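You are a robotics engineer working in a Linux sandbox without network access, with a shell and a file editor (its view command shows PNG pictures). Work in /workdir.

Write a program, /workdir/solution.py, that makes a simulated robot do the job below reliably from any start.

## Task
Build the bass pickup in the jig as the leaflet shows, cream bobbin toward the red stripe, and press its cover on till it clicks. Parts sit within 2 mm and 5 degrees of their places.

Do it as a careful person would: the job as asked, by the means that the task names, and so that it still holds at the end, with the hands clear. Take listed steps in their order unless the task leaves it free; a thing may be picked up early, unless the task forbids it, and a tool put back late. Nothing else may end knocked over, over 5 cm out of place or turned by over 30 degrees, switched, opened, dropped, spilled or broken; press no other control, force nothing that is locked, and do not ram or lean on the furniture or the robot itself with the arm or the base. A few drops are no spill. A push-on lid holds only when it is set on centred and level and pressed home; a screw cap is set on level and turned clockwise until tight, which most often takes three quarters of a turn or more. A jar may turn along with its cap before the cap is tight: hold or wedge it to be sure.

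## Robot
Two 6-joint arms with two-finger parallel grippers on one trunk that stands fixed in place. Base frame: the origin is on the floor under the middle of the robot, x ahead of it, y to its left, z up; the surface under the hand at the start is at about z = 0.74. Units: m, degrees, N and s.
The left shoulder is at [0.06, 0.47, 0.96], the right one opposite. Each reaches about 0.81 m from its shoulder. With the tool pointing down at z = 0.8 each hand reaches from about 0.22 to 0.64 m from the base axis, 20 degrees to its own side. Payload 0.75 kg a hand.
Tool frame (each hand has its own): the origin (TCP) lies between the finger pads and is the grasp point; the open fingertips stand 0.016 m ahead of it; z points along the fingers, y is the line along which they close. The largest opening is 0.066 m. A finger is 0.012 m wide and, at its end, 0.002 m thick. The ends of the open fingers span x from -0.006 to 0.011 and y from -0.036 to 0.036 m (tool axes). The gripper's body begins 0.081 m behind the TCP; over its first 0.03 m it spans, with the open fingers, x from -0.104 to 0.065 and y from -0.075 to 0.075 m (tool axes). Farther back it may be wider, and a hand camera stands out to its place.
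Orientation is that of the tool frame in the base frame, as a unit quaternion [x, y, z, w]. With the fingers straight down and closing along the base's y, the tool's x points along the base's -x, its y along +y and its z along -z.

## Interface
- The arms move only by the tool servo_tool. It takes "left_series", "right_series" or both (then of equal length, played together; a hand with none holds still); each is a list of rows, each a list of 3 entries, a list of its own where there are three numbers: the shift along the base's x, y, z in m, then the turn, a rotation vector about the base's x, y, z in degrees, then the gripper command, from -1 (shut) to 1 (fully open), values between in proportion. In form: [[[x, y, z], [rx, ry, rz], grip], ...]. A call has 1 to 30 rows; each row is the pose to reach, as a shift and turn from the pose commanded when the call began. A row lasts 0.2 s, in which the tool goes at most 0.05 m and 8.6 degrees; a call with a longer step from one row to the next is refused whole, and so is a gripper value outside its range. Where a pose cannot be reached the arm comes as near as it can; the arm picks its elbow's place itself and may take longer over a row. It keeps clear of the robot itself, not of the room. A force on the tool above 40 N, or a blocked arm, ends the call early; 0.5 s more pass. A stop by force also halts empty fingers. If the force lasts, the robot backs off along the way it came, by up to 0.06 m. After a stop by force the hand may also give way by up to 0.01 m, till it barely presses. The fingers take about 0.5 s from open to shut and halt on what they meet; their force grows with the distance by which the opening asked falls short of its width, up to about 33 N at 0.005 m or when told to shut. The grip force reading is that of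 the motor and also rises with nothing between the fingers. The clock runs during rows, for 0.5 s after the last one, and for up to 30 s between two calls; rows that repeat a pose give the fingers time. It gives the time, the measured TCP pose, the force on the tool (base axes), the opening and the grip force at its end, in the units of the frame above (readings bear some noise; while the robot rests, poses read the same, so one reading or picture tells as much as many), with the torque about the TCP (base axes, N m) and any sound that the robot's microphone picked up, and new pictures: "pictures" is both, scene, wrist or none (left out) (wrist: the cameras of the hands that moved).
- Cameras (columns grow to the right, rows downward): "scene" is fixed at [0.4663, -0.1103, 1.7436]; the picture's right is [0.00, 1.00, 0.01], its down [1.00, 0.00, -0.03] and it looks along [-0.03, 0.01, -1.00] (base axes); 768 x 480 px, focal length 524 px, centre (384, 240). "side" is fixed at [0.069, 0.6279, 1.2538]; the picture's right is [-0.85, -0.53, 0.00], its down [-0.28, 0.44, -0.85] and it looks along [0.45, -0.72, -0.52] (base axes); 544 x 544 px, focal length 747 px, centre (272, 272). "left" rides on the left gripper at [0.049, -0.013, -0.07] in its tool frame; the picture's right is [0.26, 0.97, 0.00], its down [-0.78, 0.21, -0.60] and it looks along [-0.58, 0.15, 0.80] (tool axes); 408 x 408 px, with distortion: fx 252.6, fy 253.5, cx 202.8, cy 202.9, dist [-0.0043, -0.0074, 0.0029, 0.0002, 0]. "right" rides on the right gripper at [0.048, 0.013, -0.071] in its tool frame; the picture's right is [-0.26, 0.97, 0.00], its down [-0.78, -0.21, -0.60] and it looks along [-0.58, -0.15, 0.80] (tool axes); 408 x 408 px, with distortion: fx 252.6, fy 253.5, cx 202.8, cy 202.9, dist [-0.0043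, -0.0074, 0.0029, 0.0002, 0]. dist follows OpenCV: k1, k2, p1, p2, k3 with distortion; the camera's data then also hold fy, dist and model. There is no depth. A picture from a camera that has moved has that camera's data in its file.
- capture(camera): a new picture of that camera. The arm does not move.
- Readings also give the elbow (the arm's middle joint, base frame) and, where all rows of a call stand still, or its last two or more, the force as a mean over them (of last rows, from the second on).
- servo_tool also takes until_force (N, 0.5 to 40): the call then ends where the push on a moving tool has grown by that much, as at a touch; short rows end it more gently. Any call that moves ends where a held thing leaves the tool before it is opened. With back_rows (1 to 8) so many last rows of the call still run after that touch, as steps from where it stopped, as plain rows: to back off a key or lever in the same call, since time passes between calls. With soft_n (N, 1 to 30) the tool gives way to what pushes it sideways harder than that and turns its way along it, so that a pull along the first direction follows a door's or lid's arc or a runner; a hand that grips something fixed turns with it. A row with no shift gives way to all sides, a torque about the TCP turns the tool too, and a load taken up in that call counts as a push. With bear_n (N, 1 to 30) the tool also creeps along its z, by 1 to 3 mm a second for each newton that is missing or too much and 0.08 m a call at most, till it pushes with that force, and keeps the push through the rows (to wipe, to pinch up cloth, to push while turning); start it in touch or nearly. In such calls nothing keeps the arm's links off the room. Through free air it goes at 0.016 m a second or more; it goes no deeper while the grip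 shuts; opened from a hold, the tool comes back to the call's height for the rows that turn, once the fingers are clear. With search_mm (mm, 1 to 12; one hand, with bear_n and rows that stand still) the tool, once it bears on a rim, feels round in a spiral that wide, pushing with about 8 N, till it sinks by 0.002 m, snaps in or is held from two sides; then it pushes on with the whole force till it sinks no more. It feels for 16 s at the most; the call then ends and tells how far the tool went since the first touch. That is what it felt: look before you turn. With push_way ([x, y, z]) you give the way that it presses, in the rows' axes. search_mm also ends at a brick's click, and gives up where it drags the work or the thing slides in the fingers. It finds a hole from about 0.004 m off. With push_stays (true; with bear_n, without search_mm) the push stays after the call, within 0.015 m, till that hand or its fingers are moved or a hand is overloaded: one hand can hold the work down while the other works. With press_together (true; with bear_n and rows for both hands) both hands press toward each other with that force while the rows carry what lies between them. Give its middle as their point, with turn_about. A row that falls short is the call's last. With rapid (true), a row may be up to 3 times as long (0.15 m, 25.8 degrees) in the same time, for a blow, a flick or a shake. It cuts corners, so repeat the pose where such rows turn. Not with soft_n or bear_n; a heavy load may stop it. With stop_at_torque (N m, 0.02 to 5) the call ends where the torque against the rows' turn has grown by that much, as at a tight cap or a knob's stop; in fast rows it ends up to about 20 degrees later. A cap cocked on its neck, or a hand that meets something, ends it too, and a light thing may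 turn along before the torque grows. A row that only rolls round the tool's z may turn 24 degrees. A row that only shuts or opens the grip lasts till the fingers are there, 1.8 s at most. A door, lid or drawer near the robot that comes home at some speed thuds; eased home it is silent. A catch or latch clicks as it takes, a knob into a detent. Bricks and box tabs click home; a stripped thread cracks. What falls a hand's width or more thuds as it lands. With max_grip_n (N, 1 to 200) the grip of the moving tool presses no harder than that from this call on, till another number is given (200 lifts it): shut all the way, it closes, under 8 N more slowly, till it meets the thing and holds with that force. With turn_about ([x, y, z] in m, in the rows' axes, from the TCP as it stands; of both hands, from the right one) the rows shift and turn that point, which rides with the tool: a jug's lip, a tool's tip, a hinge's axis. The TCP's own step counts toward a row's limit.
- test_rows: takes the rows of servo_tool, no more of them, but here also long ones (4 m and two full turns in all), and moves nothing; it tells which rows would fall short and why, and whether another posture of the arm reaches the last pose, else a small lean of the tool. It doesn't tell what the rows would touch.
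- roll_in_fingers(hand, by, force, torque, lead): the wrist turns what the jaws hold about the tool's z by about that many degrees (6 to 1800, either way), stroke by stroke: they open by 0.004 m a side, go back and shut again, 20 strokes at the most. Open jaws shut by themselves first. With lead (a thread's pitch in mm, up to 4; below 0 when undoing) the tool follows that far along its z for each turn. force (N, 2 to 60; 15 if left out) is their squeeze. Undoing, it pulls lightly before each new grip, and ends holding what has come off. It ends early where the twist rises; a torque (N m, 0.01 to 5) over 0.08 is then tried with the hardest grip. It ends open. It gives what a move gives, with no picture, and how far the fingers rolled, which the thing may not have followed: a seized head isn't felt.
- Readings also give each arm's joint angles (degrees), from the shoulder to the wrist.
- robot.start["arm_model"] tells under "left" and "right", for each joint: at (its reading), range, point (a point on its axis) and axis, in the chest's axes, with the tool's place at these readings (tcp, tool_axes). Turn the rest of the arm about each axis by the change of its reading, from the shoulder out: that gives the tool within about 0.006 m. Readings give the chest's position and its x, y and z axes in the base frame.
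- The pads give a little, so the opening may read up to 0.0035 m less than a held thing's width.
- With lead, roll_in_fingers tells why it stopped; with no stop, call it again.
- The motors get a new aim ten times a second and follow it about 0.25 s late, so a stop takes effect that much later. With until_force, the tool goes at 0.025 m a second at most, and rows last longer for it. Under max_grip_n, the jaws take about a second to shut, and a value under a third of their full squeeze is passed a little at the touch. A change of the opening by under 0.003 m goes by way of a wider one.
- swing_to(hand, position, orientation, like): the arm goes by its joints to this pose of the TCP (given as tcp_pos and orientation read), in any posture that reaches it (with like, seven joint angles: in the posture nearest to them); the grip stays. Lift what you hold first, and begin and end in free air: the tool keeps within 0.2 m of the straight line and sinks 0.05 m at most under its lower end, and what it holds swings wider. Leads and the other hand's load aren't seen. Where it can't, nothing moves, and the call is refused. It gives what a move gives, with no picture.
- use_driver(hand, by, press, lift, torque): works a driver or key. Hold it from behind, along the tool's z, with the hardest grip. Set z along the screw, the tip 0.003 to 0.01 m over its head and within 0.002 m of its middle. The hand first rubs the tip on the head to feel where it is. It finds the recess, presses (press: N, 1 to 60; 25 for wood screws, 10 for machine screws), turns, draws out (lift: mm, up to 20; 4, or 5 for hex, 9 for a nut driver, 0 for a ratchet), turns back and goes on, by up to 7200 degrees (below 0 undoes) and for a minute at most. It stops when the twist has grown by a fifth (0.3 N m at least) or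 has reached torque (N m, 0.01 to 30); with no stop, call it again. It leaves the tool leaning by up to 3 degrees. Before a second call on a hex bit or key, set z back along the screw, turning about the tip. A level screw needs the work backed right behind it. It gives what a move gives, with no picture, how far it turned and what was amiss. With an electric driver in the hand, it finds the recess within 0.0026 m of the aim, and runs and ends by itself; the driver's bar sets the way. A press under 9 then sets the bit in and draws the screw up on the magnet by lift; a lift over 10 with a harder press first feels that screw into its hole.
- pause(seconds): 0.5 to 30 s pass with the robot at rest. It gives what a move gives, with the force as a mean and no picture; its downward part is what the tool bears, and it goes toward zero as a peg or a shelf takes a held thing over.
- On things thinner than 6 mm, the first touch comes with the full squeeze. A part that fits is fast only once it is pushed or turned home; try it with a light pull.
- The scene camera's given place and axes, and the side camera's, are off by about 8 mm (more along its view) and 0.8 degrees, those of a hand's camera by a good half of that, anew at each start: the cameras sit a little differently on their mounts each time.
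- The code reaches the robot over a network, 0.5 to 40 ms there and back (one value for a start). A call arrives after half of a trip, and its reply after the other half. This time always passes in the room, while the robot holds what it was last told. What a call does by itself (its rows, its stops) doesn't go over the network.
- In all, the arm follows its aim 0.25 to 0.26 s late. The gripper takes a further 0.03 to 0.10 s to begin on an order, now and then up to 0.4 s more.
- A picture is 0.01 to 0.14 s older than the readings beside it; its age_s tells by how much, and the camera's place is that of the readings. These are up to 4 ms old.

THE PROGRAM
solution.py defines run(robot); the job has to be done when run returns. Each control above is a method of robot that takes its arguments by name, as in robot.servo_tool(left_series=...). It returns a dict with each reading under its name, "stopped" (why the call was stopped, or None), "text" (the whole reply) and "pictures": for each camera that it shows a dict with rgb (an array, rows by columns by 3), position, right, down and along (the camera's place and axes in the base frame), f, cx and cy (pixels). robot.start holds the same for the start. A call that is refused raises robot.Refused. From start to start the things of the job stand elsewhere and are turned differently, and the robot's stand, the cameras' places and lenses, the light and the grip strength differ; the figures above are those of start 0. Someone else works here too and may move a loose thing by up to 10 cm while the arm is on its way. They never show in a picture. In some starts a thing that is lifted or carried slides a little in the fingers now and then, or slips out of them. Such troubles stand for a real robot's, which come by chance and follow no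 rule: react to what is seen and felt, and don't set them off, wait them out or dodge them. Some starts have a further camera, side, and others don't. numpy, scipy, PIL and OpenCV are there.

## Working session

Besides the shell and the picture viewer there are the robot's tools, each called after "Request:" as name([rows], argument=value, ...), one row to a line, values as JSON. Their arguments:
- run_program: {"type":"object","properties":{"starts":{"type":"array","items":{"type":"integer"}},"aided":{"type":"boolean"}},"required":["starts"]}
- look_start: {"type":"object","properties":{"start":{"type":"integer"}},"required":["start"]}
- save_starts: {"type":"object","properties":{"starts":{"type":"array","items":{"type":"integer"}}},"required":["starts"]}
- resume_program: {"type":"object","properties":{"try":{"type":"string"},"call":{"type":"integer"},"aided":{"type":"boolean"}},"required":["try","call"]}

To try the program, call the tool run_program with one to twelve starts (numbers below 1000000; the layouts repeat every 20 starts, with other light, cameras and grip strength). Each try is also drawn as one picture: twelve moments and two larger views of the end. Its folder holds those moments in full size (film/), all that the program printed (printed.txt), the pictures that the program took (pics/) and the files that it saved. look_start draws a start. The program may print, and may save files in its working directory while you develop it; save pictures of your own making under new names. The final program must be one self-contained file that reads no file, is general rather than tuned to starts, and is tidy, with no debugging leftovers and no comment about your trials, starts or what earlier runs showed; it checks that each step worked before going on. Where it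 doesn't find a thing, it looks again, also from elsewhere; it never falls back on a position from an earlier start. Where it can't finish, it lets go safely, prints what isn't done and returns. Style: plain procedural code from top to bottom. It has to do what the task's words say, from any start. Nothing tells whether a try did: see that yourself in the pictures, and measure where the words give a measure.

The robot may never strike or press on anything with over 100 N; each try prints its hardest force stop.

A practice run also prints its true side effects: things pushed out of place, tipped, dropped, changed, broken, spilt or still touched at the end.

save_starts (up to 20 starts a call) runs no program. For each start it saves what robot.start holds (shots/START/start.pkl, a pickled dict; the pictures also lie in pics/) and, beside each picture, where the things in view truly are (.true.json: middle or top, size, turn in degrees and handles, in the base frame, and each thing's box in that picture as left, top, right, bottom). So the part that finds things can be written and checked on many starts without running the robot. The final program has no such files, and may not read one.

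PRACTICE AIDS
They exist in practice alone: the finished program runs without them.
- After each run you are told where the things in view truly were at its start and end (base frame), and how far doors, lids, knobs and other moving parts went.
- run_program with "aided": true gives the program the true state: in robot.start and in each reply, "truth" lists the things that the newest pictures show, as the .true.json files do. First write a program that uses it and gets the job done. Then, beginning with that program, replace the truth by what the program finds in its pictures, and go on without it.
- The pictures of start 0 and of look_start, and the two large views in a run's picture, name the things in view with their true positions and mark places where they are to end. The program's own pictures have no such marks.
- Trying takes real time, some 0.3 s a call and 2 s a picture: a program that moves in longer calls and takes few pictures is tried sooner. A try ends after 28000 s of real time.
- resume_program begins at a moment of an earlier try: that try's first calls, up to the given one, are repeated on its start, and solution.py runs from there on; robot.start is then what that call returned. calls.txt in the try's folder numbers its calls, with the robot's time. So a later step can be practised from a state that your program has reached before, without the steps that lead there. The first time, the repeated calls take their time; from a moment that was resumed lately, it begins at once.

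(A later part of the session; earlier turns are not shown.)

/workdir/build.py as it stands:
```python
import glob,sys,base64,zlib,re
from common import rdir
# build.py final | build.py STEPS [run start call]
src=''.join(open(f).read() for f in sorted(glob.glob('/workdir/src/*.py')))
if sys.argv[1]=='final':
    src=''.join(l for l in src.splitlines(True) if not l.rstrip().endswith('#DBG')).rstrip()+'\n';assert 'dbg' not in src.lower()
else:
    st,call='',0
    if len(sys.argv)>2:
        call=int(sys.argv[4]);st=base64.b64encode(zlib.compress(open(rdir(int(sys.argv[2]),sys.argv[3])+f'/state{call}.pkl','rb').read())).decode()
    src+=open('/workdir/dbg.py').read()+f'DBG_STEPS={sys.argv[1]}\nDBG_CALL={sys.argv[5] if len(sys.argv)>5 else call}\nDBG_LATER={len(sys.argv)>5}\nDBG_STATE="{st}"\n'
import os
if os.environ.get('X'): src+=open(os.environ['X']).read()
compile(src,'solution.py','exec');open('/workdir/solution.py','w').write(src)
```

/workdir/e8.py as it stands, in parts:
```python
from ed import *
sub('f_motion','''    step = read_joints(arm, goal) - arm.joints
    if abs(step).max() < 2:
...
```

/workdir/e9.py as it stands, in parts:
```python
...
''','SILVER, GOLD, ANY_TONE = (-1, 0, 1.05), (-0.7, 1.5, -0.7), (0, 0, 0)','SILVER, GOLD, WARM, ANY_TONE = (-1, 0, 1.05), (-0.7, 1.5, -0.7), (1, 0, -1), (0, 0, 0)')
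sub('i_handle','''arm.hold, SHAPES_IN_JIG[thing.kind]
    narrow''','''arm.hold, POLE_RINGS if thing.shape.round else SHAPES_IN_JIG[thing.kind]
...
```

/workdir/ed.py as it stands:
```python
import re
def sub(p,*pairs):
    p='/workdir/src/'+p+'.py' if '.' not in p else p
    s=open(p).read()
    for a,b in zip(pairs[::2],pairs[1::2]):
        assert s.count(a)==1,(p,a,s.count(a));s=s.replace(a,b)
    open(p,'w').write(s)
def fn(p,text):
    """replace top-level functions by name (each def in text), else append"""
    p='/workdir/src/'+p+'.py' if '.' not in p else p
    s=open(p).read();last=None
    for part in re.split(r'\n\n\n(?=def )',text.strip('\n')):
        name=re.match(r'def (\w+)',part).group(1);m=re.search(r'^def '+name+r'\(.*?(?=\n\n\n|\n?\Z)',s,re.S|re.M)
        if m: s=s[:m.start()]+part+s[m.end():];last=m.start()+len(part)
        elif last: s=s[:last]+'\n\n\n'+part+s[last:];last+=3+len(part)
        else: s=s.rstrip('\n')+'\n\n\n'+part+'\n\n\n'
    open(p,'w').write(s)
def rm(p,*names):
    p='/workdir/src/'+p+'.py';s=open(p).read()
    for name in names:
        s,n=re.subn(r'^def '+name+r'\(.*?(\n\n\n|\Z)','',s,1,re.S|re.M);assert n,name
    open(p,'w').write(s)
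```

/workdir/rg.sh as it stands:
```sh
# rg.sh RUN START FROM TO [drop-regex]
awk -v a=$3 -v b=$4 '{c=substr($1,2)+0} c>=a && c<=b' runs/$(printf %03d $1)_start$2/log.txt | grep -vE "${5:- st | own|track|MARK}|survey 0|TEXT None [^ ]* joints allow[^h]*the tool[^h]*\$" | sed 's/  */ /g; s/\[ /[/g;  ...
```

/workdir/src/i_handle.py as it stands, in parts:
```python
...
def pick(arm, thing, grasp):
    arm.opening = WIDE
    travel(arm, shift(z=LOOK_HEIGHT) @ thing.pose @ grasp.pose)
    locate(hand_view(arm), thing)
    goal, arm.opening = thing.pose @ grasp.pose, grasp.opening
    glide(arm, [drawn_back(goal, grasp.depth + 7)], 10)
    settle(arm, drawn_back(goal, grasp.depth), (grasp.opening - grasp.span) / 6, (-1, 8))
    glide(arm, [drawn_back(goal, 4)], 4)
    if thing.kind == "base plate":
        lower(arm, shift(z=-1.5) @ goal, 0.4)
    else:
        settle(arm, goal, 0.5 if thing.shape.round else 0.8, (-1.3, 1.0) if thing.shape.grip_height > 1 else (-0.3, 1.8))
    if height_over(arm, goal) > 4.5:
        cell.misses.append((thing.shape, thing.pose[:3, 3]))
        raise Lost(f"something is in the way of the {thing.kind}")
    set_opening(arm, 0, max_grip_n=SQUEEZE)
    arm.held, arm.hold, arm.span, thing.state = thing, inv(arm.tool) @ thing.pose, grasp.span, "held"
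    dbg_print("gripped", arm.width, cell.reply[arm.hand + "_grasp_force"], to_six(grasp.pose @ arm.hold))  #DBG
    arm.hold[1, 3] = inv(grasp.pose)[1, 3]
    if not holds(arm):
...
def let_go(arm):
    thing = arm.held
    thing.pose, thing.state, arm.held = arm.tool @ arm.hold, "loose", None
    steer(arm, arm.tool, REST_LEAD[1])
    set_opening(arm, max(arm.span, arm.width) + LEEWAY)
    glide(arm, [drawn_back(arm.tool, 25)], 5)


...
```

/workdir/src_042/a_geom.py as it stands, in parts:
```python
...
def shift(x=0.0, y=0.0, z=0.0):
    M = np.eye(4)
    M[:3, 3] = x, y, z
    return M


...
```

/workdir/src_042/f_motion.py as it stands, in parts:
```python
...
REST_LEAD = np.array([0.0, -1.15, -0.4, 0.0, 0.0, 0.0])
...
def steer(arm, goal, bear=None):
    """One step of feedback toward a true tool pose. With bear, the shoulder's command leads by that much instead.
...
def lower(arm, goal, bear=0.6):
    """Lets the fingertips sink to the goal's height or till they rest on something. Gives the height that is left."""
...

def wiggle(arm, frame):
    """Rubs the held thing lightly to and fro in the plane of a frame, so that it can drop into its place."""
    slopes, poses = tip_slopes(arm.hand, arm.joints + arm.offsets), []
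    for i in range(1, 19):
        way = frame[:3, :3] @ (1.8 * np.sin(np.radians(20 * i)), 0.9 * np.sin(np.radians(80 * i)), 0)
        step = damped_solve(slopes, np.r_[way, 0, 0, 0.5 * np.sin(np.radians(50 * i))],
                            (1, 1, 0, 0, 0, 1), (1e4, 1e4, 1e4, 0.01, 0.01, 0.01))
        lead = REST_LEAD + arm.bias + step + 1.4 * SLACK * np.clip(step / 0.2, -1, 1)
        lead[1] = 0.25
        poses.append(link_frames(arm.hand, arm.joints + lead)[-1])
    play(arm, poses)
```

View /workdir/v/a.png

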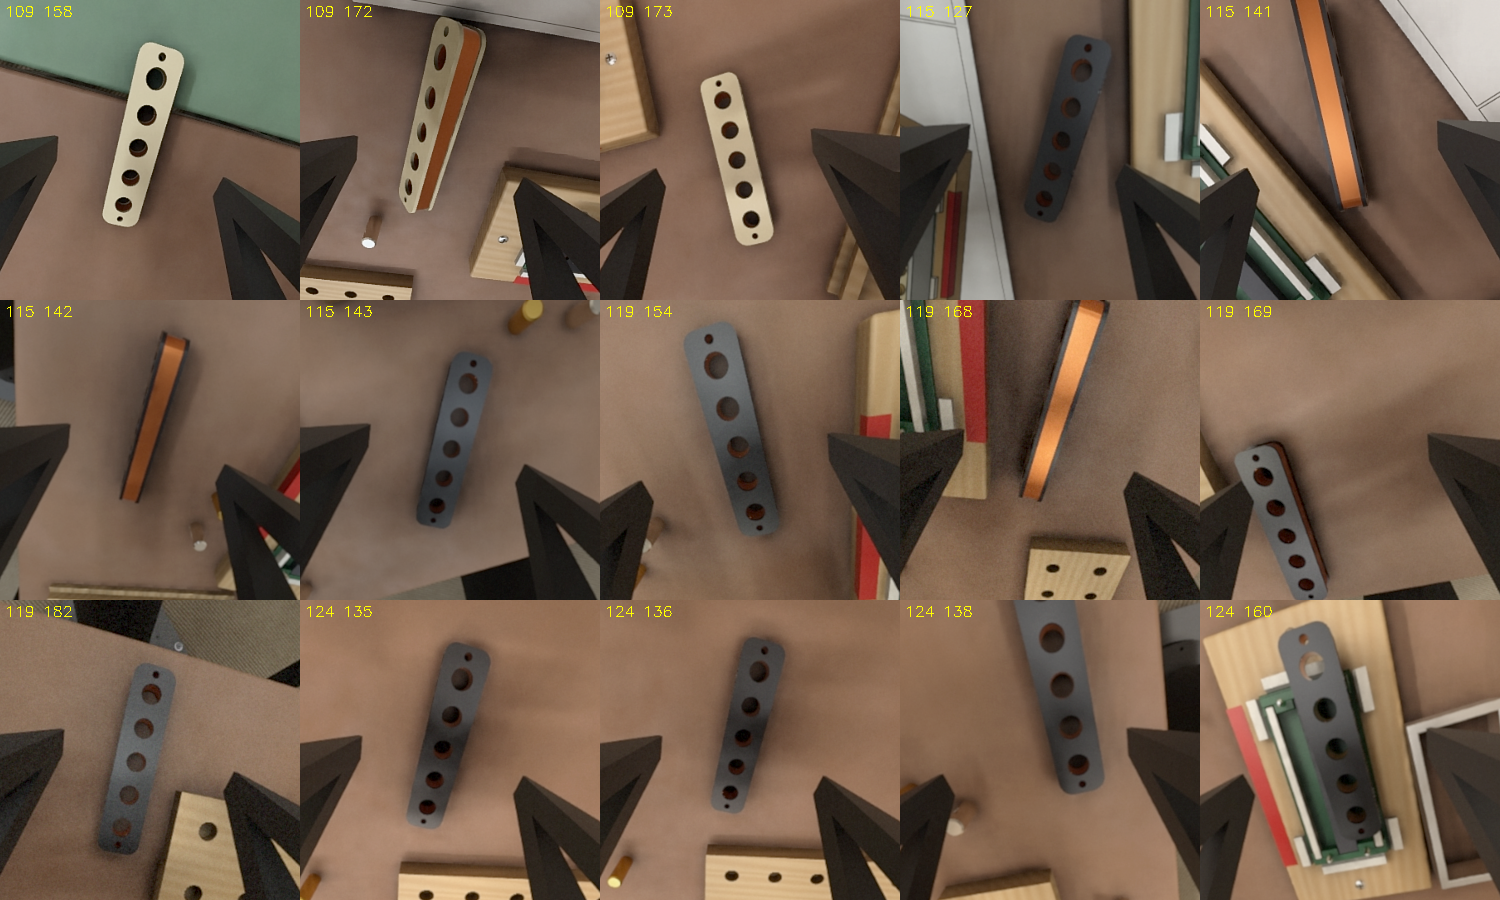

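```bash
cd /workdir && python - <<'E'
from ed import *
sub('i_handle','''        lower(arm, shift(z=-1.5) @ goal, 0.4)
''','''        lower(arm, shift(z=-1.5) @ goal, 0.4)
        ease_off(arm)
''','''    steer(arm, arm.tool, REST_LEAD[1])
    set_opening''','''    ease_off(arm)
    set_opening''','''    steer(arm, arm.tool, REST_LEAD[1])
    glide''','''    ease_off(arm)
    glide''')
sub('f_motion','''def wiggle(arm, frame):''','''def ease_off(arm):
    """Stops bearing down, and stays in place."""
    steer(arm, arm.tool, REST_LEAD[1])


def wiggle(arm, frame):''')
E
sed -i 's/^DROP_P = .*/DROP_P = [.35, .25, .15, .15, .45, .45] + [.1] * 10 + [0]/' x_drop.py && X=x_drop.py python build.py 17
```

```text
(no output)
```

Request:
run_program(starts=[141,143,145,146,147,148,150,152,155,158])

```text
start 141: the program ran to its end; ended at 1592 s after 1208 calls; force stops 0; side effects: none; picture: runs/044_start141/film.png
truly, at the start (base frame, m): pickup base plate middle [0.343, -0.271, 0.762], turned -75.0 degrees; ferrite bar middle [0.403, -0.256, 0.757], turned -75.0 degrees; spacer strip middle [0.437, -0.247, 0.757], turned -75.0 degrees; spacer strip middle [0.467, -0.239, 0.757], turned -75.0 degrees; cream bobbin middle [0.433, 0.313, 0.746], turned 32.0 degrees; gold pole piece middle [0.288, 0.022, 0.752], turned 17.0 degrees; gold pole piece middle [0.552, 0.017, 0.752], turned -53.0 degrees; gold pole piece middle [0.289, -0.041, 0.752], turned 151.0 degrees; gold pole piece middle [0.347, -0.058, 0.752], turned 89.0 degrees; gold pole piece middle [0.396, -0.085, 0.752], turned -179.0 degrees; black bobbin middle [0.486, 0.148, 0.746], turned -68.0 degrees; silver pole piece middle [0.377, -0.001, 0.752], turned -157.0 degrees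; silver pole piece middle [0.538, 0.202, 0.752], turned 103.0 degrees; silver pole piece middle [0.464, 0.225, 0.752], turned 180.0 degrees; silver pole piece middle [0.401, 0.028, 0.752], turned -89.0 degrees; silver pole piece middle [0.375, -0.035, 0.752], turned -56.0 degrees
truly, at the end (base frame, m): pickup base plate middle [0.477, -0.04, 0.766], turned 90.0 degrees; ferrite bar middle [0.477, -0.04, 0.763], turned 90.0 degrees; spacer strip middle [0.459, -0.039, 0.763], turned 90.0 degrees; spacer strip middle [0.496, -0.04, 0.763], turned -90.0 degrees; cream bobbin middle [0.466, -0.04, 0.773], turned 90.0 degrees; gold pole piece middle [0.466, -0.023, 0.772], turned 1.0 degrees; gold pole piece middle [0.466, -0.057, 0.772], turned -68.0 degrees; gold pole piece middle [0.466, -0.006, 0.772], turned -63.0 degrees; gold pole piece middle [0.466, -0.04, 0.772], turned -136.0 degrees; gold pole piece middle [0.466, -0.074, 0.772], turned -45.0 degrees; black bobbin middle [0.488, -0.04, 0.773], turned -90.0 degrees; silver pole piece middle [0.488, -0.04, 0.772], turned -157.0 degrees; silver pole piece middle [0.488, -0.005, 0.772], turned 77.0 degrees; silver pole piece middle [0.488, -0.023, 0.772], turned -122.0 degrees; silver pole piece middle [0.488, -0.074, 0.772], turned -149.0 degrees; silver pole piece middle [0.488, -0.057, 0.772], turned -102.0 degrees
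Trying again: the black bobbin isn't where it was.
Trying again: test drop.
Trying again: test drop.
Trying again: test drop.
Trying again: the silver pole isn't where it was.
Trying again: no loose gold pole is in sight.
The pickup is built, and its cover has clicked on.

start 143: the program ran to its end; ended at 1701 s after 1247 calls; force stops 0; side effects: none; picture: runs/044_start143/film.png
truly, at the start (base frame, m): pickup base plate middle [0.395, -0.305, 0.762], turned -81.0 degrees; ferrite bar middle [0.456, -0.295, 0.757], turned -81.0 degrees; spacer strip middle [0.491, -0.29, 0.757], turned -81.0 degrees; spacer strip middle [0.522, -0.285, 0.757], turned -81.0 degrees; cream bobbin middle [0.471, 0.057, 0.746], turned -16.0 degrees; gold pole piece middle [0.568, 0.022, 0.752], turned -80.0 degrees; gold pole piece middle [0.29, -0.12, 0.752], turned -165.0 degrees; gold pole piece middle [0.446, 0.183, 0.752], turned 165.0 degrees; gold pole piece middle [0.305, -0.04, 0.752], turned -30.0 degrees; gold pole piece middle [0.439, 0.105, 0.752], turned -60.0 degrees; black bobbin middle [0.549, 0.211, 0.746], turned 44.0 degrees; silver pole piece middle [0.564, 0.116, 0.752], turned -106.0 degrees; silver pole piece middle [0.296, 0.152, 0.752], turned -92.0 degrees; silver pole piece middle [0.45, 0.21, 0.752], turned 36.0 degrees; silver pole piece middle [0.282, 0.049, 0.752], turned -101.0 degrees; silver pole piece middle [0.369, -0.041, 0.752], turned 35.0 degrees
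truly, at the end (base frame, m): pickup base plate middle [0.478, -0.089, 0.766], turned 90.0 degrees; ferrite bar middle [0.478, -0.09, 0.763], turned -90.0 degrees; spacer strip middle [0.459, -0.09, 0.763], turned 90.0 degrees; spacer strip middle [0.496, -0.089, 0.763], turned -90.0 degrees; cream bobbin middle [0.466, -0.09, 0.773], turned -90.0 degrees; gold pole piece middle [0.466, -0.123, 0.772], turned -47.0 degrees; gold pole piece middle [0.466, -0.055, 0.772], turned -94.0 degrees; gold pole piece middle [0.467, -0.072, 0.772], turned -90.0 degrees; gold pole piece middle [0.466, -0.106, 0.772], turned 67.0 degrees; gold pole piece middle [0.466, -0.089, 0.772], turned 0.0 degrees; black bobbin middle [0.488, -0.09, 0.773], turned 90.0 degrees; silver pole piece middle [0.488, -0.123, 0.772], turned 74.0 degrees; silver pole piece middle [0.489, -0.073, 0.772], turned -166.0 degrees; silver pole piece middle [0.488, -0.09, 0.772], turned 82.0 degrees; silver pole piece middle [0.488, -0.106, 0.772], turned 123.0 degrees; silver pole piece middle [0.489, -0.055, 0.772], turned 101.0 degrees
Trying again: test drop.
Trying again: test drop.
Trying again: test drop.
Trying again: test drop.
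The pickup is built, and its cover has clicked on.

start 145: the program ran to its end; ended at 2101 s after 1743 calls; force stops 0; side effects: none; picture: runs/044_start145/film.png
truly, at the start (base frame, m): pickup base plate middle [0.346, -0.042, 0.756], turned -82.0 degrees; ferrite bar middle [0.406, -0.39, 0.757], turned -58.0 degrees; spacer strip middle [0.435, -0.371, 0.757], turned -58.0 degrees; spacer strip middle [0.462, -0.355, 0.757], turned -58.0 degrees; cream bobbin middle [0.554, -0.103, 0.746], turned -94.0 degrees; gold pole piece middle [0.46, 0.141, 0.752], turned 36.0 degrees; gold pole piece middle [0.319, 0.037, 0.752], turned 65.0 degrees; gold pole piece middle [0.454, 0.074, 0.752], turned -123.0 degrees; gold pole piece middle [0.609, 0.1, 0.752], turned 161.0 degrees; gold pole piece middle [0.358, -0.169, 0.752], turned -61.0 degrees; black bobbin middle [0.512, 0.023, 0.746], turned -177.0 degrees; silver pole piece middle [0.32, -0.221, 0.752], turned 20.0 degrees; silver pole piece middle [0.543, 0.079, 0.752], turned 140.0 degrees; silver pole piece middle [0.437, -0.024, 0.752], turned 40.0 degrees; silver pole piece middle [0.291, 0.016, 0.752], turned 158.0 degrees; silver pole piece middle [0.334, -0.131, 0.752], turned -79.0 degrees
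truly, at the end (base frame, m): pickup base plate middle [0.477, -0.139, 0.766], turned -90.0 degrees; ferrite bar middle [0.477, -0.14, 0.763], turned -90.0 degrees; spacer strip middle [0.459, -0.139, 0.763], turned -90.0 degrees; spacer strip middle [0.496, -0.139, 0.763], turned 90.0 degrees; cream bobbin middle [0.466, -0.14, 0.773], turned -90.0 degrees; gold pole piece middle [0.466, -0.123, 0.772], turned 111.0 degrees; gold pole piece middle [0.467, -0.14, 0.772], turned 167.0 degrees; gold pole piece middle [0.466, -0.157, 0.772], turned 104.0 degrees; gold pole piece middle [0.466, -0.105, 0.772], turned 176.0 degrees; gold pole piece middle [0.466, -0.173, 0.772], turned 106.0 degrees; black bobbin middle [0.488, -0.14, 0.773], turned -90.0 degrees; silver pole piece middle [0.488, -0.14, 0.772], turned 50.0 degrees; silver pole piece middle [0.488, -0.123, 0.772], turned 19.0 degrees; silver pole piece middle [0.488, -0.174, 0.772], turned -169.0 degrees; silver pole piece middle [0.488, -0.106, 0.772], turned 99.0 degrees; silver pole piece middle [0.488, -0.157, 0.772], turned 146.0 degrees
Trying again: test drop.
Trying again: test drop.
Trying again: the fingers didn't close on the spacer as they should.
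Trying again: the fingers didn't close on the spacer as they should.
Trying again: something is in the way of the spacer.
Trying again: something is in the way of the spacer.
Trying again: something is in the way of the spacer.
Trying again: the fingers didn't close on the spacer as they should.
Trying again: the fingers didn't close on the spacer as they should.
Trying again: the fingers didn't close on the spacer as they should.
The pickup is built, and its cover has clicked on.

start 146: the program ran to its end; ended at 2184 s after 1651 calls; force stops 0; side effects: none; picture: runs/044_start146/film.png
truly, at the start (base frame, m): pickup base plate middle [0.372, -0.07, 0.748], turned -95.0 degrees; ferrite bar middle [0.483, -0.249, 0.757], turned -96.0 degrees; spacer strip middle [0.518, -0.253, 0.757], turned -96.0 degrees; spacer strip middle [0.549, -0.257, 0.757], turned -96.0 degrees; cream bobbin middle [0.517, 0.202, 0.746], turned -78.0 degrees; gold pole piece middle [0.379, 0.251, 0.752], turned -137.0 degrees; gold pole piece middle [0.294, 0.221, 0.752], turned -68.0 degrees; gold pole piece middle [0.548, -0.127, 0.752], turned 180.0 degrees; gold pole piece middle [0.418, 0.228, 0.752], turned -87.0 degrees; gold pole piece middle [0.551, 0.03, 0.752], turned -30.0 degrees; black bobbin middle [0.564, -0.041, 0.746], turned 87.0 degrees; silver pole piece middle [0.48, 0.004, 0.752], turned -162.0 degrees; silver pole piece middle [0.374, -0.174, 0.752], turned 94.0 degrees; silver pole piece middle [0.292, -0.059, 0.752], turned -44.0 degrees; silver pole piece middle [0.333, -0.215, 0.752], turned -40.0 degrees; silver pole piece middle [0.359, 0.005, 0.752], turned -50.0 degrees
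truly, at the end (base frame, m): pickup base plate middle [0.477, -0.09, 0.766], turned -90.0 degrees; ferrite bar middle [0.477, -0.09, 0.763], turned -90.0 degrees; spacer strip middle [0.496, -0.09, 0.763], turned -90.0 degrees; spacer strip middle [0.459, -0.09, 0.763], turned -90.0 degrees; cream bobbin middle [0.467, -0.09, 0.773], turned -90.0 degrees; gold pole piece middle [0.466, -0.056, 0.772], turned 15.0 degrees; gold pole piece middle [0.466, -0.073, 0.772], turned -8.0 degrees; gold pole piece middle [0.466, -0.124, 0.772], turned 76.0 degrees; gold pole piece middle [0.466, -0.09, 0.772], turned -13.0 degrees; gold pole piece middle [0.466, -0.107, 0.772], turned 0.0 degrees; black bobbin middle [0.488, -0.089, 0.773], turned 90.0 degrees; silver pole piece middle [0.488, -0.123, 0.772], turned 169.0 degrees; silver pole piece middle [0.488, -0.106, 0.772], turned 141.0 degrees; silver pole piece middle [0.488, -0.072, 0.772], turned -59.0 degrees; silver pole piece middle [0.489, -0.056, 0.772], turned -83.0 degrees; silver pole piece middle [0.488, -0.089, 0.772], turned -20.0 degrees
Trying again: test drop.
Trying again: no hand can get at the base plate.
Trying again: no hand can get at the base plate.
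Trying again: test drop.
Trying again: test drop.
Trying again: test drop.
Trying again: test drop.
Trying again: no hand can get at the silver pole.
Trying again: test drop.
Trying again: test drop.
The pickup is built, and its cover has clicked on.

start 147: the program ran to its end; ended at 1267 s after 809 calls; force stops 0; side effects: none; picture: runs/044_start147/film.png
truly, at the start (base frame, m): pickup base plate middle [0.394, -0.363, 0.762], turned -80.0 degrees; ferrite bar middle [0.455, -0.352, 0.757], turned -80.0 degrees; spacer strip middle [0.49, -0.346, 0.757], turned -80.0 degrees; spacer strip middle [0.52, -0.341, 0.757], turned -80.0 degrees; cream bobbin middle [0.644, 0.172, 0.746], turned 56.0 degrees; gold pole piece middle [0.435, -0.046, 0.752], turned -76.0 degrees; gold pole piece middle [0.392, 0.185, 0.752], turned 57.0 degrees; gold pole piece middle [0.536, 0.13, 0.752], turned -138.0 degrees; gold pole piece middle [0.558, -0.268, 0.752], turned -23.0 degrees; gold pole piece middle [0.525, 0.034, 0.752], turned 128.0 degrees; black bobbin middle [0.429, -0.221, 0.746], turned 89.0 degrees; silver pole piece middle [0.348, 0.159, 0.752], turned -19.0 degrees; silver pole piece middle [0.559, -0.031, 0.752], turned -33.0 degrees; silver pole piece middle [0.436, -0.1, 0.752], turned 66.0 degrees; silver pole piece middle [0.384, -0.113, 0.752], turned -131.0 degrees; silver pole piece middle [0.483, -0.028, 0.752], turned -69.0 degrees
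truly, at the end (base frame, m): pickup base plate middle [0.527, -0.14, 0.766], turned 90.0 degrees; ferrite bar middle [0.527, -0.14, 0.763], turned 90.0 degrees; spacer strip middle [0.509, -0.14, 0.763], turned 90.0 degrees; spacer strip middle [0.545, -0.14, 0.763], turned 90.0 degrees; cream bobbin middle [0.613, 0.094, 0.746], turned 57.0 degrees; gold pole piece middle [0.435, -0.046, 0.752], turned -76.0 degrees; gold pole piece middle [0.392, 0.185, 0.752], turned 57.0 degrees; gold pole piece middle [0.536, 0.13, 0.752], turned -138.0 degrees; gold pole piece middle [0.558, -0.268, 0.752], turned -23.0 degrees; gold pole piece middle [0.525, 0.034, 0.752], turned 128.0 degrees; black bobbin middle [0.539, -0.14, 0.773], turned -90.0 degrees; silver pole piece middle [0.348, 0.159, 0.752], turned -19.0 degrees; silver pole piece middle [0.559, -0.031, 0.752], turned -33.0 degrees; silver pole piece middle [0.436, -0.1, 0.752], turned 66.0 degrees; silver pole piece middle [0.384, -0.113, 0.752], turned -131.0 degrees; silver pole piece middle [0.483, -0.028, 0.752], turned -69.0 degrees
Trying again: test drop.
Trying again: the cream bobbin isn't where it was.
Trying again: no hand can get at the cream bobbin.
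Trying again: no hand can press on the cream bobbin.
Trying again: no hand can press on the cream bobbin.
Trying again: no hand can press on the cream bobbin.
Trying again: no hand can press on the cream bobbin.
Trying again: no hand can press on the cream bobbin.
Trying again: no hand can press on the cream bobbin.
Trying again: no hand can press on the cream bobbin.
Trying again: no hand can press on the cream bobbin.
Trying again: no hand can press on the cream bobbin.
Trying again: no hand can press on the cream bobbin.
Giving up: the cream bobbin couldn't be put in. Not done: cream bobbin, silver pole, silver pole, silver pole, silver pole, silver pole, gold pole, gold pole, gold pole, gold pole, gold pole, cover

start 148: the program ran to its end; ended at 2537 s after 1858 calls; force stops 0; side effects: none; picture: runs/044_start148/film.png
truly, at the start (base frame, m): pickup base plate middle [0.399, -0.167, 0.748], turned -63.0 degrees; ferrite bar middle [0.388, -0.309, 0.757], turned -82.0 degrees; spacer strip middle [0.422, -0.304, 0.757], turned -82.0 degrees; spacer strip middle [0.453, -0.3, 0.757], turned -82.0 degrees; cream bobbin middle [0.555, -0.071, 0.746], turned -102.0 degrees; gold pole piece middle [0.287, -0.071, 0.752], turned 87.0 degrees; gold pole piece middle [0.388, -0.081, 0.752], turned 41.0 degrees; gold pole piece middle [0.392, -0.048, 0.752], turned 81.0 degrees; gold pole piece middle [0.561, 0.019, 0.752], turned -175.0 degrees; gold pole piece middle [0.438, 0.116, 0.752], turned -66.0 degrees; black bobbin middle [0.513, 0.164, 0.746], turned 9.0 degrees; silver pole piece middle [0.447, 0.056, 0.752], turned -71.0 degrees; silver pole piece middle [0.349, -0.05, 0.752], turned -173.0 degrees; silver pole piece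 middle [0.567, 0.105, 0.752], turned -170.0 degrees; silver pole piece middle [0.305, -0.031, 0.752], turned -5.0 degrees; silver pole piece middle [0.393, 0.211, 0.745], turned 0.0 degrees
truly, at the end (base frame, m): pickup base plate middle [0.477, -0.09, 0.766], turned 90.0 degrees; ferrite bar middle [0.477, -0.09, 0.763], turned -90.0 degrees; spacer strip middle [0.458, -0.091, 0.763], turned 90.0 degrees; spacer strip middle [0.495, -0.09, 0.763], turned 90.0 degrees; cream bobbin middle [0.465, -0.091, 0.773], turned -90.0 degrees; gold pole piece middle [0.466, -0.073, 0.772], turned 128.0 degrees; gold pole piece middle [0.439, -0.108, 0.763], turned 53.0 degrees; gold pole piece middle [0.465, -0.09, 0.772], turned -91.0 degrees; gold pole piece middle [0.465, -0.124, 0.772], turned -163.0 degrees; gold pole piece middle [0.465, -0.107, 0.772], turned -126.0 degrees; black bobbin middle [0.487, -0.09, 0.773], turned 90.0 degrees; silver pole piece middle [0.488, -0.107, 0.772], turned -162.0 degrees; silver pole piece middle [0.488, -0.124, 0.772], turned -112.0 degrees; silver pole piece middle [0.487, -0.073, 0.772], turned 109.0 degrees; silver pole piece middle [0.488, -0.09, 0.772], turned -167.0 degrees; pickup cover middle [0.538, -0.236, 0.75], turned 113.0 degrees
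Trying again: test drop.
Trying again: test drop.
Trying again: the right arm stopped in row 5 (right hand): the held thing left the tool.
Trying again: the silver pole doesn't go into its place.
Trying again: test drop.
Trying again: the gold pole isn't where it was.
Trying again: the gold pole isn't where it was.
Trying again: the gold pole isn't where it was.
Trying again: the fingers didn't close on the gold pole as they should.
Trying again: no loose gold pole is in sight.
Trying again: no loose gold pole is in sight.
Trying again: no loose gold pole is in sight.
Trying again: no loose gold pole is in sight.
Trying again: no loose gold pole is in sight.
Trying again: the fingers didn't close on the gold pole as they should.
Trying again: no loose gold pole is in sight.
Trying again: no loose gold pole is in sight.
Trying again: no loose gold pole is in sight.
Trying again: no loose gold pole is in sight.
Giving up: the gold pole couldn't be put in. Not done: gold pole, cover

start 150: the program ran to its end; ended at 1862 s after 1476 calls; force stops 0; side effects: none; picture: runs/044_start150/film.png
truly, at the start (base frame, m): pickup base plate middle [0.547, -0.113, 0.748], turned 89.0 degrees; ferrite bar middle [0.455, -0.276, 0.757], turned -76.0 degrees; spacer strip middle [0.489, -0.267, 0.757], turned -76.0 degrees; spacer strip middle [0.519, -0.26, 0.757], turned -76.0 degrees; cream bobbin middle [0.585, 0.273, 0.746], turned 137.0 degrees; gold pole piece middle [0.529, 0.085, 0.752], turned 5.0 degrees; gold pole piece middle [0.346, 0.314, 0.752], turned 5.0 degrees; gold pole piece middle [0.318, 0.274, 0.752], turned -13.0 degrees; gold pole piece middle [0.388, -0.016, 0.752], turned -81.0 degrees; gold pole piece middle [0.428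, 0.104, 0.752], turned -88.0 degrees; black bobbin middle [0.495, 0.149, 0.746], turned -34.0 degrees; silver pole piece middle [0.453, 0.211, 0.752], turned -3.0 degrees; silver pole piece middle [0.291, 0.071, 0.752], turned -47.0 degrees; silver pole piece middle [0.488, 0.217, 0.752], turned 178.0 degrees; silver pole piece middle [0.405, 0.034, 0.752], turned -150.0 degrees; silver pole piece middle [0.392, 0.275, 0.752], turned 110.0 degrees
truly, at the end (base frame, m): pickup base plate middle [0.477, -0.04, 0.766], turned 90.0 degrees; ferrite bar middle [0.477, -0.04, 0.763], turned 90.0 degrees; spacer strip middle [0.459, -0.04, 0.763], turned 90.0 degrees; spacer strip middle [0.495, -0.04, 0.763], turned 90.0 degrees; cream bobbin middle [0.466, -0.04, 0.773], turned 90.0 degrees; gold pole piece middle [0.466, -0.057, 0.772], turned 38.0 degrees; gold pole piece middle [0.466, -0.006, 0.772], turned 22.0 degrees; gold pole piece middle [0.466, -0.023, 0.772], turned -163.0 degrees; gold pole piece middle [0.466, -0.074, 0.772], turned 39.0 degrees; gold pole piece middle [0.466, -0.04, 0.772], turned 17.0 degrees; black bobbin middle [0.488, -0.04, 0.773], turned -90.0 degrees; silver pole piece middle [0.488, -0.04, 0.772], turned -80.0 degrees; silver pole piece middle [0.488, -0.057, 0.772], turned -142.0 degrees; silver pole piece middle [0.488, -0.005, 0.772], turned -50.0 degrees; silver pole piece middle [0.488, -0.074, 0.772], turned -134.0 degrees; silver pole piece middle [0.488, -0.023, 0.772], turned 141.0 degrees
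Trying again: test drop.
Trying again: the fingers didn't close on the spacer as they should.
Trying again: the fingers didn't close on the spacer as they should.
Trying again: test drop.
Trying again: the black bobbin doesn't sit right.
Trying again: test drop.
Trying again: test drop.
The pickup is built, and its cover has clicked on.

start 152: the program ran to its end; ended at 1817 s after 1291 calls; force stops 0; side effects: none; picture: runs/044_start152/film.png
truly, at the start (base frame, m): pickup base plate middle [0.359, -0.125, 0.748], turned 159.0 degrees; ferrite bar middle [0.398, -0.257, 0.757], turned -81.0 degrees; spacer strip middle [0.433, -0.251, 0.757], turned -81.0 degrees; spacer strip middle [0.463, -0.246, 0.757], turned -81.0 degrees; cream bobbin middle [0.602, 0.27, 0.746], turned 118.0 degrees; gold pole piece middle [0.505, 0.22, 0.752], turned -166.0 degrees; gold pole piece middle [0.445, 0.275, 0.752], turned -112.0 degrees; gold pole piece middle [0.556, 0.117, 0.752], turned 95.0 degrees; gold pole piece middle [0.309, 0.198, 0.752], turned 127.0 degrees; gold pole piece middle [0.292, 0.08, 0.752], turned 12.0 degrees; black bobbin middle [0.336, -0.001, 0.746], turned -43.0 degrees; silver pole piece middle [0.549, 0.154, 0.752], turned 57.0 degrees; silver pole piece middle [0.459, 0.102, 0.752], turned -45.0 degrees; silver pole piece middle [0.377, 0.298, 0.752], turned 158.0 degrees; silver pole piece middle [0.543, 0.073, 0.752], turned -161.0 degrees; silver pole piece middle [0.458, 0.136, 0.752], turned -171.0 degrees
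truly, at the end (base frame, m): pickup base plate middle [0.477, -0.04, 0.766], turned 90.0 degrees; ferrite bar middle [0.477, -0.04, 0.763], turned 90.0 degrees; spacer strip middle [0.459, -0.04, 0.763], turned 90.0 degrees; spacer strip middle [0.496, -0.04, 0.763], turned -90.0 degrees; cream bobbin middle [0.466, -0.041, 0.773], turned 90.0 degrees; gold pole piece middle [0.505, 0.22, 0.752], turned -166.0 degrees; gold pole piece middle [0.445, 0.275, 0.752], turned -112.0 degrees; gold pole piece middle [0.556, 0.117, 0.752], turned 95.0 degrees; gold pole piece middle [0.309, 0.198, 0.752], turned 127.0 degrees; gold pole piece middle [0.292, 0.08, 0.752], turned 12.0 degrees; black bobbin middle [0.488, -0.041, 0.773], turned -90.0 degrees; silver pole piece middle [0.488, -0.041, 0.772], turned 68.0 degrees; silver pole piece middle [0.488, -0.074, 0.772], turned -135.0 degrees; silver pole piece middle [0.488, -0.024, 0.772], turned -171.0 degrees; silver pole piece middle [0.595, -0.052, 0.745], turned 0.0 degrees; silver pole piece middle [0.488, -0.058, 0.772], turned 65.0 degrees
Trying again: test drop.
Trying again: test drop.
Trying again: test drop.
Trying again: no hand can get at the silver pole.
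Trying again: no hand can get at the silver pole.
Trying again: no hand can press on the silver pole.
Trying again: no loose silver pole is in sight.
Trying again: the right arm fell short.
Trying again: the fingers didn't close on the silver pole as they should.
Trying again: no loose silver pole is in sight.
Trying again: no loose silver pole is in sight.
Trying again: no loose silver pole is in sight.
Trying again: no loose silver pole is in sight.
Trying again: no loose silver pole is in sight.
Trying again: the fingers didn't close on the silver pole as they should.
Giving up: the silver pole couldn't be put in. Not done: silver pole, gold pole, gold pole, gold pole, gold pole, gold pole, cover

start 155: the program ran to its end; ended at 1099 s after 975 calls; force stops 0; side effects: none; picture: runs/044_start155/film.png
truly, at the start (base frame, m): pickup base plate middle [0.322, -0.018, 0.748], turned 108.0 degrees; ferrite bar middle [0.393, -0.152, 0.757], turned -78.0 degrees; spacer strip middle [0.427, -0.145, 0.757], turned -78.0 degrees; spacer strip middle [0.457, -0.139, 0.757], turned -78.0 degrees; cream bobbin middle [0.613, 0.311, 0.746], turned 117.0 degrees; gold pole piece middle [0.503, 0.18, 0.752], turned -136.0 degrees; gold pole piece middle [0.333, 0.372, 0.752], turned -69.0 degrees; gold pole piece middle [0.4, 0.003, 0.752], turned 178.0 degrees; gold pole piece middle [0.466, 0.169, 0.752], turned -132.0 degrees; gold pole piece middle [0.361, 0.331, 0.752], turned -42.0 degrees; black bobbin middle [0.557, 0.048, 0.746], turned 68.0 degrees; silver pole piece middle [0.395, -0.028, 0.752], turned 48.0 degrees; silver pole piece middle [0.548, 0.299, 0.752], turned 4.0 degrees; silver pole piece middle [0.293, 0.368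, 0.752], turned -161.0 degrees; silver pole piece middle [0.283, 0.176, 0.752], turned 139.0 degrees; silver pole piece middle [0.302, 0.285, 0.752], turned -77.0 degrees
truly, at the end (base frame, m): pickup base plate middle [0.477, 0.01, 0.766], turned 90.0 degrees; ferrite bar middle [0.478, 0.01, 0.763], turned -90.0 degrees; spacer strip middle [0.459, 0.009, 0.763], turned -90.0 degrees; spacer strip middle [0.496, 0.009, 0.763], turned -90.0 degrees; cream bobbin middle [0.467, 0.01, 0.773], turned 90.0 degrees; gold pole piece middle [0.466, 0.01, 0.772], turned -110.0 degrees; gold pole piece middle [0.466, 0.044, 0.772], turned 97.0 degrees; gold pole piece middle [0.466, -0.024, 0.772], turned -138.0 degrees; gold pole piece middle [0.467, -0.007, 0.772], turned 141.0 degrees; gold pole piece middle [0.466, 0.027, 0.772], turned -162.0 degrees; black bobbin middle [0.488, 0.01, 0.773], turned 90.0 degrees; silver pole piece middle [0.488, -0.024, 0.772], turned 18.0 degrees; silver pole piece middle [0.488, -0.007, 0.772], turned 90.0 degrees; silver pole piece middle [0.488, 0.044, 0.772], turned -57.0 degrees; silver pole piece middle [0.488, 0.027, 0.772], turned -102.0 degrees; silver pole piece middle [0.488, 0.01, 0.772], turned 29.0 degrees
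The pickup is built, and its cover has clicked on.

start 158: the program ran to its end; ended at 1779 s after 1419 calls; force stops 0; side effects: none; picture: runs/044_start158/film.png
truly, at the start (base frame, m): pickup base plate middle [0.318, 0.007, 0.748], turned -74.0 degrees; ferrite bar middle [0.448, -0.209, 0.757], turned -83.0 degrees; spacer strip middle [0.482, -0.205, 0.757], turned -83.0 degrees; spacer strip middle [0.513, -0.201, 0.757], turned -83.0 degrees; cream bobbin middle [0.293, -0.082, 0.746], turned -83.0 degrees; gold pole piece middle [0.372, -0.096, 0.752], turned -62.0 degrees; gold pole piece middle [0.443, 0.125, 0.752], turned 109.0 degrees; gold pole piece middle [0.285, 0.188, 0.752], turned 105.0 degrees; gold pole piece middle [0.499, 0.094, 0.752], turned 112.0 degrees; gold pole piece middle [0.435, 0.169, 0.752], turned 50.0 degrees; black bobbin middle [0.516, 0.285, 0.746], turned 174.0 degrees; silver pole piece middle [0.395, 0.029, 0.752], turned -170.0 degrees; silver pole piece middle [0.413, 0.084, 0.752], turned 84.0 degrees; silver pole piece middle [0.527, -0.044, 0.752], turned -7.0 degrees; silver pole piece middle [0.455, 0.241, 0.752], turned -58.0 degrees; silver pole piece middle [0.298, 0.089, 0.752], turned -137.0 degrees
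truly, at the end (base frame, m): pickup base plate middle [0.477, -0.04, 0.766], turned -90.0 degrees; ferrite bar middle [0.478, -0.039, 0.763], turned 90.0 degrees; spacer strip middle [0.459, -0.04, 0.763], turned -90.0 degrees; spacer strip middle [0.496, -0.039, 0.763], turned 90.0 degrees; cream bobbin middle [0.467, -0.04, 0.773], turned -90.0 degrees; gold pole piece middle [0.466, -0.073, 0.772], turned 51.0 degrees; gold pole piece middle [0.466, -0.04, 0.772], turned 35.0 degrees; gold pole piece middle [0.466, -0.006, 0.772], turned -104.0 degrees; gold pole piece middle [0.466, -0.057, 0.772], turned 81.0 degrees; gold pole piece middle [0.466, -0.023, 0.772], turned -160.0 degrees; black bobbin middle [0.488, -0.04, 0.773], turned 90.0 degrees; silver pole piece middle [0.488, -0.074, 0.772], turned -115.0 degrees; silver pole piece middle [0.488, -0.04, 0.772], turned 167.0 degrees; silver pole piece middle [0.488, -0.057, 0.772], turned 12.0 degrees; silver pole piece middle [0.488, -0.006, 0.772], turned 14.0 degrees; silver pole piece middle [0.488, -0.023, 0.772], turned 168.0 degrees
Trying again: test drop.
Trying again: test drop.
Trying again: the ferrite bar doesn't sit right.
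Trying again: the ferrite bar doesn't sit right.
Trying again: test drop.
Trying again: test drop.
Trying again: the silver pole doesn't go into its place.
The pickup is built, and its cover has clicked on.
```

```bash
cd /workdir; python st.py 044 1800 | grep -E "start(145|147|148|152)" | sed 's/{rack-\?[0-9.]* /{/g' | cut -c1-1700
```

```text
044_start145 | 75 baR -0.6 | 108 feR DROP0.6 !test drop {ferr-0.73} | 168 feR -0.5 | 207 spR -0.4 | 240 spR DROP0.6 !test drop {Lspac0.98} | 300 spR> | 326 spR | 356 spR !miss | 370 spR> | 395 spR> | 420 spR !miss {Lspac14.90} | 485 spR !blocked {Lspac14.87} | 558 spR !blocked {Lspac14.88} | 633 spR !blocked {spac14.92} | 709 spR !miss {Lspac14.79} | 742 spR> | 768 spR | 795 spR !miss {Lspac0.98} | 820 spR> | 846 spR !miss {} | 904 spR w3.6 1.6 -0.5 | 999 blR -0.2 | 1047 crR -0.4 | 1090 siR -0.1 (0.3,-1.9) | 1132 siR -1.7 | 1182 siR -1.6 | 1229 siL> | 1259 siR -1.7 | 1310 siR -1.8 | 1359 goR -0.9 | 1402 goR -1.7 | 1461 goR -0.4 | 1535 goL -1.1 | 1608 goL -1.3 | 1657 coR -0.9 (0.7,1.7) *snap press | 1743
044_start147 | 75 baR -1.0 | 123 feR -0.1 | 179 spR -1.3 | 228 spR -0.4 | 268 blR DROP0.3 !test drop {} | 327 blR -0.0 | 369 crL> !gone {rack-0.92} !noplan {rack-0.90} !no hand can press on the cream {rack-0.90} !no hand can press on the cream {crea0.66} !no hand can press on the cream {crea0.58} !no hand can press on the cream {crea-0.57} !no hand can press on the cream {crea0.56} !no hand can press on the cream {crea0.47} !no hand can press on the cream {crea0.46} !no hand can press on the cream {crea0.49} !no hand can press on the cream {crea0.41} !no hand can press on the cream | 809
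044_start148 | 84 baR -0.8 | 128 feR DROP0.6 !test drop {ferr18.91} | 185 feR 1.0 | 230 spR -0.1 | 280 spR -0.9 | 339 blL DROP0.2 !test drop {Lblac-0.71} | 400 blL | 430 blR -0.3 | 469 crR !slip {crea-0.87} | 528 crR -0.1 | 580 siR -1.4 | 627 siR -0.6 | 685 siR -2.3 | 732 siL 6.1 6.1 !nogo | 799 siR -1.3 {Lsilv-0.82} | 882 siL | 901 siR -2.2 | 951 goR DROP0.4 !test drop {Lgold0.94 gold-0.93 gold-0.92 gold-0.81 Lgold18.72} | 1013 goL -0.5 | 1067 goR !gone {Lgold0.94 gold-0.94 Lgold18.73 gold-0.69} | 1110 goL -2.2 {Lgold18.73 gold-0.69 Lgold-0.85} | 1177 goR | 1198 goR -2.0 {gold-0.69 Lgold18.56} | 1268 goR !gone {gold-0.72 gold40.65} {gold40.65 gold-0.84} | 1322 goR -2.8 {Lgold40.52} | 1380 goR !gone {Lgold18.64} {gold40.51} | 1433 goR !miss !unseen {Lgold18.55} !unseen {gold18.60} !unseen {Lgold40.53} !unseen {Lgold-0.48} !unseen {gold18.51} {gold40.51} | 1685 goR !miss !unseen {Lgold18.46} !unseen {gold12.55} !unseen {Lgold18.49} !unseen | 1858
044_start152 | 76 baR -0.3 | 137 feR -0.4 | 187 spR DROP0.4 !test drop {spac14.98} | 243 spR -0.2 | 289 spR -0.2 | 338 blR DROP0.6 !test drop {rack-0.90} | 399 blL -0.2 | 441 crL -0.1 | 484 siL DROP0.7 !test drop {silv-0.95 silv-0.93 silv-0.91 silv-0.90 Lsilv-0.70} | 557 siL -1.3 | 605 siL -0.1 | 657 siL -1.5 | 700 siL -0.0 {Lsilv-0.55} !noplan {Lsilv-0.69} {Lsilv-0.56} !noplan {Lsilv0.59} {Lsilv-0.55} !no hand can press on the silve {silv20.62} !unseen {Lsilv40.71} {Lsilv40.50} | 934 siR !the right arm fell short | 940 siL> !miss {Lsilv-0.61} !unseen {Lsilv0.62} !unseen {Lsilv-0.63} !unseen {Lsilv-0.57} !unseen {Lsilv40.54} !unseen {silv20.60} {Lsilv40.57} | 1271 siL !miss | 1291
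```

```bash
cd /workdir && grep -E "#[0-9]+ (locate cream|survey)" runs/044_start147/log.txt | awk '{print $1,$3,$4}' | awk '{if($1!=p){printf "%s %s %s; ",$1,$2,$3};p=$1}'; echo; for s in 148 152; do grep -E "#[0-9]+ (survey)" runs/044_start$s/log.txt | awk '{print $1,$3}' | awk '{if($1!=p){printf "%s %s; ",$1,$2};p=$1}'; echo; done; W=200 ./rg.sh 44 148 1260 1450 " st | own|MARK|slide|cal|track|hold|fresh|seated|result|peck" ; W=200 ./rg.sh 44 152 730 890 " st | own|MARK|slide|cal|track|hold|fresh|seated|result|peck"
```

```text
[42 #13 survey; [75 #75 survey; [327 #129 survey; [374 #149 locate; [412 #150 survey; [451 #162 survey; [490 #174 survey; [530 #186 survey; [570 #198 survey; [610 #210 survey; [650 #222 survey; [688 #234 survey; [728 #246 survey; [767 #258 survey; [808 #270 survey; 
[42 #13; [84 #76; [185 #108; [400 #146; [528 #169; [882 #229; [1013 #243; [1110 #264; [1177 #284; [1268 #296; [1312 #300; [1322 #312; [1380 #323; [1423 #327; [1433 #339; [1455 #343; [1492 #346; [1502 #358; [1540 #361; [1550 #373; [1588 #376; [1598 #388; [1637 #391; [1676 #403; [1685 #415; [1710 #419; [1748 #422; [1758 #434; [1797 #437; [1809 #449; [1848 #452; [1857 #464; 
[42 #13; [76 #77; [243 #117; [399 #147; [557 #177; [743 #221; [783 #223; [790 #235; [830 #237; [837 #249; [877 #251; [887 #263; [924 #266; [934 #278; [1011 #283; [1017 #295; [1058 #297; [1071 #309; [1110 #312; [1122 #324; [1162 #327; [1173 #339; [1211 #342; [1221 #354; [1261 #357; [1271 #369; 
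1268 spotted Lgo18(454,-74)0.56 Lgo18(448,-106)0.51 go18(456,-64)0.47 Lgo40(470,-132)0.42 go40(467,-108)0.42 go18(456,-77)0.42 go18(456,-103)0.42 Lgo40(466,-72)0.41 go40(469,-134)0.40
1268 survey gold-0(296,-70,-0):0.69 Lgold18(454,-74,90):0.56
1268 plan gold pole 3.6 right [-13. 0 14. -59. 0 170.] [339. -5. 751. 52. 68. -62.] True
1271 #299 locate gold pole 15/42 [5.49 -0.57 2.25 0.57 -9.57 -0.81]
1271 TROUBLE the gold pole isn't where it was
1312 spotted go0(296,-70)0.72 go40(474,-132)0.65 Lgo18(448,-107)0.65 go18(452,-112)0.59 Lgo40(471,-133)0.54 go12(402,42)0.48 Lgo18(453,-86)0.48 go12(347,190)0.47 Lgo40(508,-126)0.47
1312 survey rack0(390,-310,8):0.88 gold-0(296,-70,-0):0.72 gold40(474,-132,0):0.65
1322 spotted go0(297,-70)0.84 Lgo0(301,-63)0.19 Lgo0(290,-72)0.08 go0(276,-104)0.05 go0(276,-42)0.04 Lgo0(288,-36)0.02 Lgo0(306,-44)0.02 go0(288,-114)0.00
1322 survey gold40(474,-132,0):0.65 gold-0(297,-70,-0):0.84
1322 plan gold pole 0.5 right [-2. -6. 29. 9. 7. -105.] [475. -71. 760. 0 0 45.] True
1326 #315 locate gold pole 26/30 [-0.11 -0.09 0 0 0 0.]
1338 gripped 8.200000000000001 23.9 [0.6 0.39 -0.09 0.05 0.33 -0.21]
1380 spotted Lgo40(509,-108)0.52 Lgo40(474,-134)0.51 go40(470,-132)0.48 Lgo40(510,-122)0.40 go18(453,-110)0.39 go40(510,-135)0.35 Lgo40(466,-94)0.31 go40(467,-89)0.31 Lgo40(466,-106)0.30
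1380 survey Lgold40(509,-108,92):0.52
1380 plan gold pole 1.9 right [-13. 0 14. -59. 0 170.] [340. -15. 751. 62. 62. -74.] True
1383 #326 locate gold pole 15/42 [16.72 -2. -3.74 34.96 -1.74 -1.01]
1383 TROUBLE the gold pole isn't where it was
1423 spotted Lgo18(449,-107)0.64 go18(454,-114)0.62 Lgo40(472,-135)0.57 Lgo18(454,-86)0.49 go12(346,190)0.48 Lgo18(454,-74)0.46 go18(454,-22)0.43 go40(506,-134)0.43 go40(502,-42)0.41
1423 survey rack0(390,-310,8):0.84 Lgold18(449,-107,145):0.64
1433 spotted go40(489,-97)0.51 go40(492,-111)0.49 Lgo18(447,-107)0.49 Lgo18(453,-74)0.45 Lgo40(471,-134)0.43 go40(464,-70)0.42 go18(453,-112)0.40 go40(464,-100)0.37 go40(464,-84)0.37
1433 survey gold40(489,-97,-0):0.51
1433 plan gold pole 0.6 right [3. -5. 29. 5. 9. -60.] [475. -55. 760. 0 0. -15.] True
1436 #342 locate gold pole 30/30 [5.79 -1.9 0 0 0. 0.]
1443 gripped 0.0 19.1 [-0.2 -0.12 -1.28 0.07 0.44 -0.03]
1446 TROUBLE the fingers didn't close on the gold pole as they should
743 spotted Lsi0(594,-48)0.55 Lsi0(593,-35)0.26 si0(593,-57)0.23 Lsi0(593,-60)0.21 si0(552,-36)0.07 Lsi0(552,-32)0.06 si0(574,-40)0.06 si0(574,-10)0.05 si0(552,-64)0.05
743 survey Lsilv-0(594,-48,89):0.55
743 TROUBLE no hand can get at the silver pole
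783 spotted Lsi0(594,-48)0.69 Lsi0(603,-354)0.63 Lsi0(593,-366)0.60 Lsi0(549,-419)0.51 si20(450,18)0.51 Lsi0(585,-376)0.48 si0(589,-60)0.48 Lsi40(457,-8)0.47 si20(506,-12)0.46
783 survey rack-0(392,-255,9):0.89 Lsilv-0(594,-48,91):0.69
790 spotted Lsi0(594,-48)0.56 si0(593,-59)0.27 Lsi0(593,-60)0.20 Lsi0(592,-35)0.19 si0(552,-36)0.06 Lsi0(552,-32)0.06 si0(570,-10)0.06 si0(574,-38)0.05 Lsi0(564,-64)0.04
790 survey Lsilv-0(594,-48,89):0.56
790 TROUBLE no hand can get at the silver pole
830 spotted Lsi0(594,-48)0.59 Lsi0(604,-359)0.59 Lsi0(550,-419)0.59 Lsi0(570,-395)0.54 si20(510,-12)0.53 Lsi0(592,-369)0.53 Lsi0(560,-407)0.52 Lsi0(580,-383)0.52 si40(490,-29)0.51
830 survey rack-0(392,-256,9):0.88 Lsilv0(594,-48,89):0.59
837 spotted Lsi0(594,-48)0.55 si0(592,-59)0.23 Lsi0(593,-38)0.22 Lsi0(593,-60)0.20 si0(593,-45)0.20 si0(570,-10)0.07 si0(552,-34)0.06 si0(574,-40)0.06 Lsi0(552,-32)0.06
837 survey Lsilv-0(594,-48,91):0.55
837 TROUBLE no hand can press on the silver pole
877 spotted si20(451,-87)0.62 Lsi0(593,-366)0.55 Lsi40(456,-14)0.53 Lsi0(604,-353)0.53 Lsi0(593,-48)0.52 Lsi0(570,-395)0.51 Lsi0(578,-385)0.50 Lsi40(475,-39)0.50 Lsi40(472,-58)0.49
877 survey rack-0(392,-256,9):0.91 silv20(451,-87,0):0.62
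887 spotted si20(451,-90)0.33 si40(473,-73)0.24 Lsi20(465,-112)0.22 Lsi20(478,-111)0.21 Lsi20(474,-103)0.17 si20(444,-73)0.17 si20(470,-95)0.16 si26(451,-89)0.15 si0(410,-68)0.14
887 survey
887 TROUBLE no loose silver pole is in sight
```

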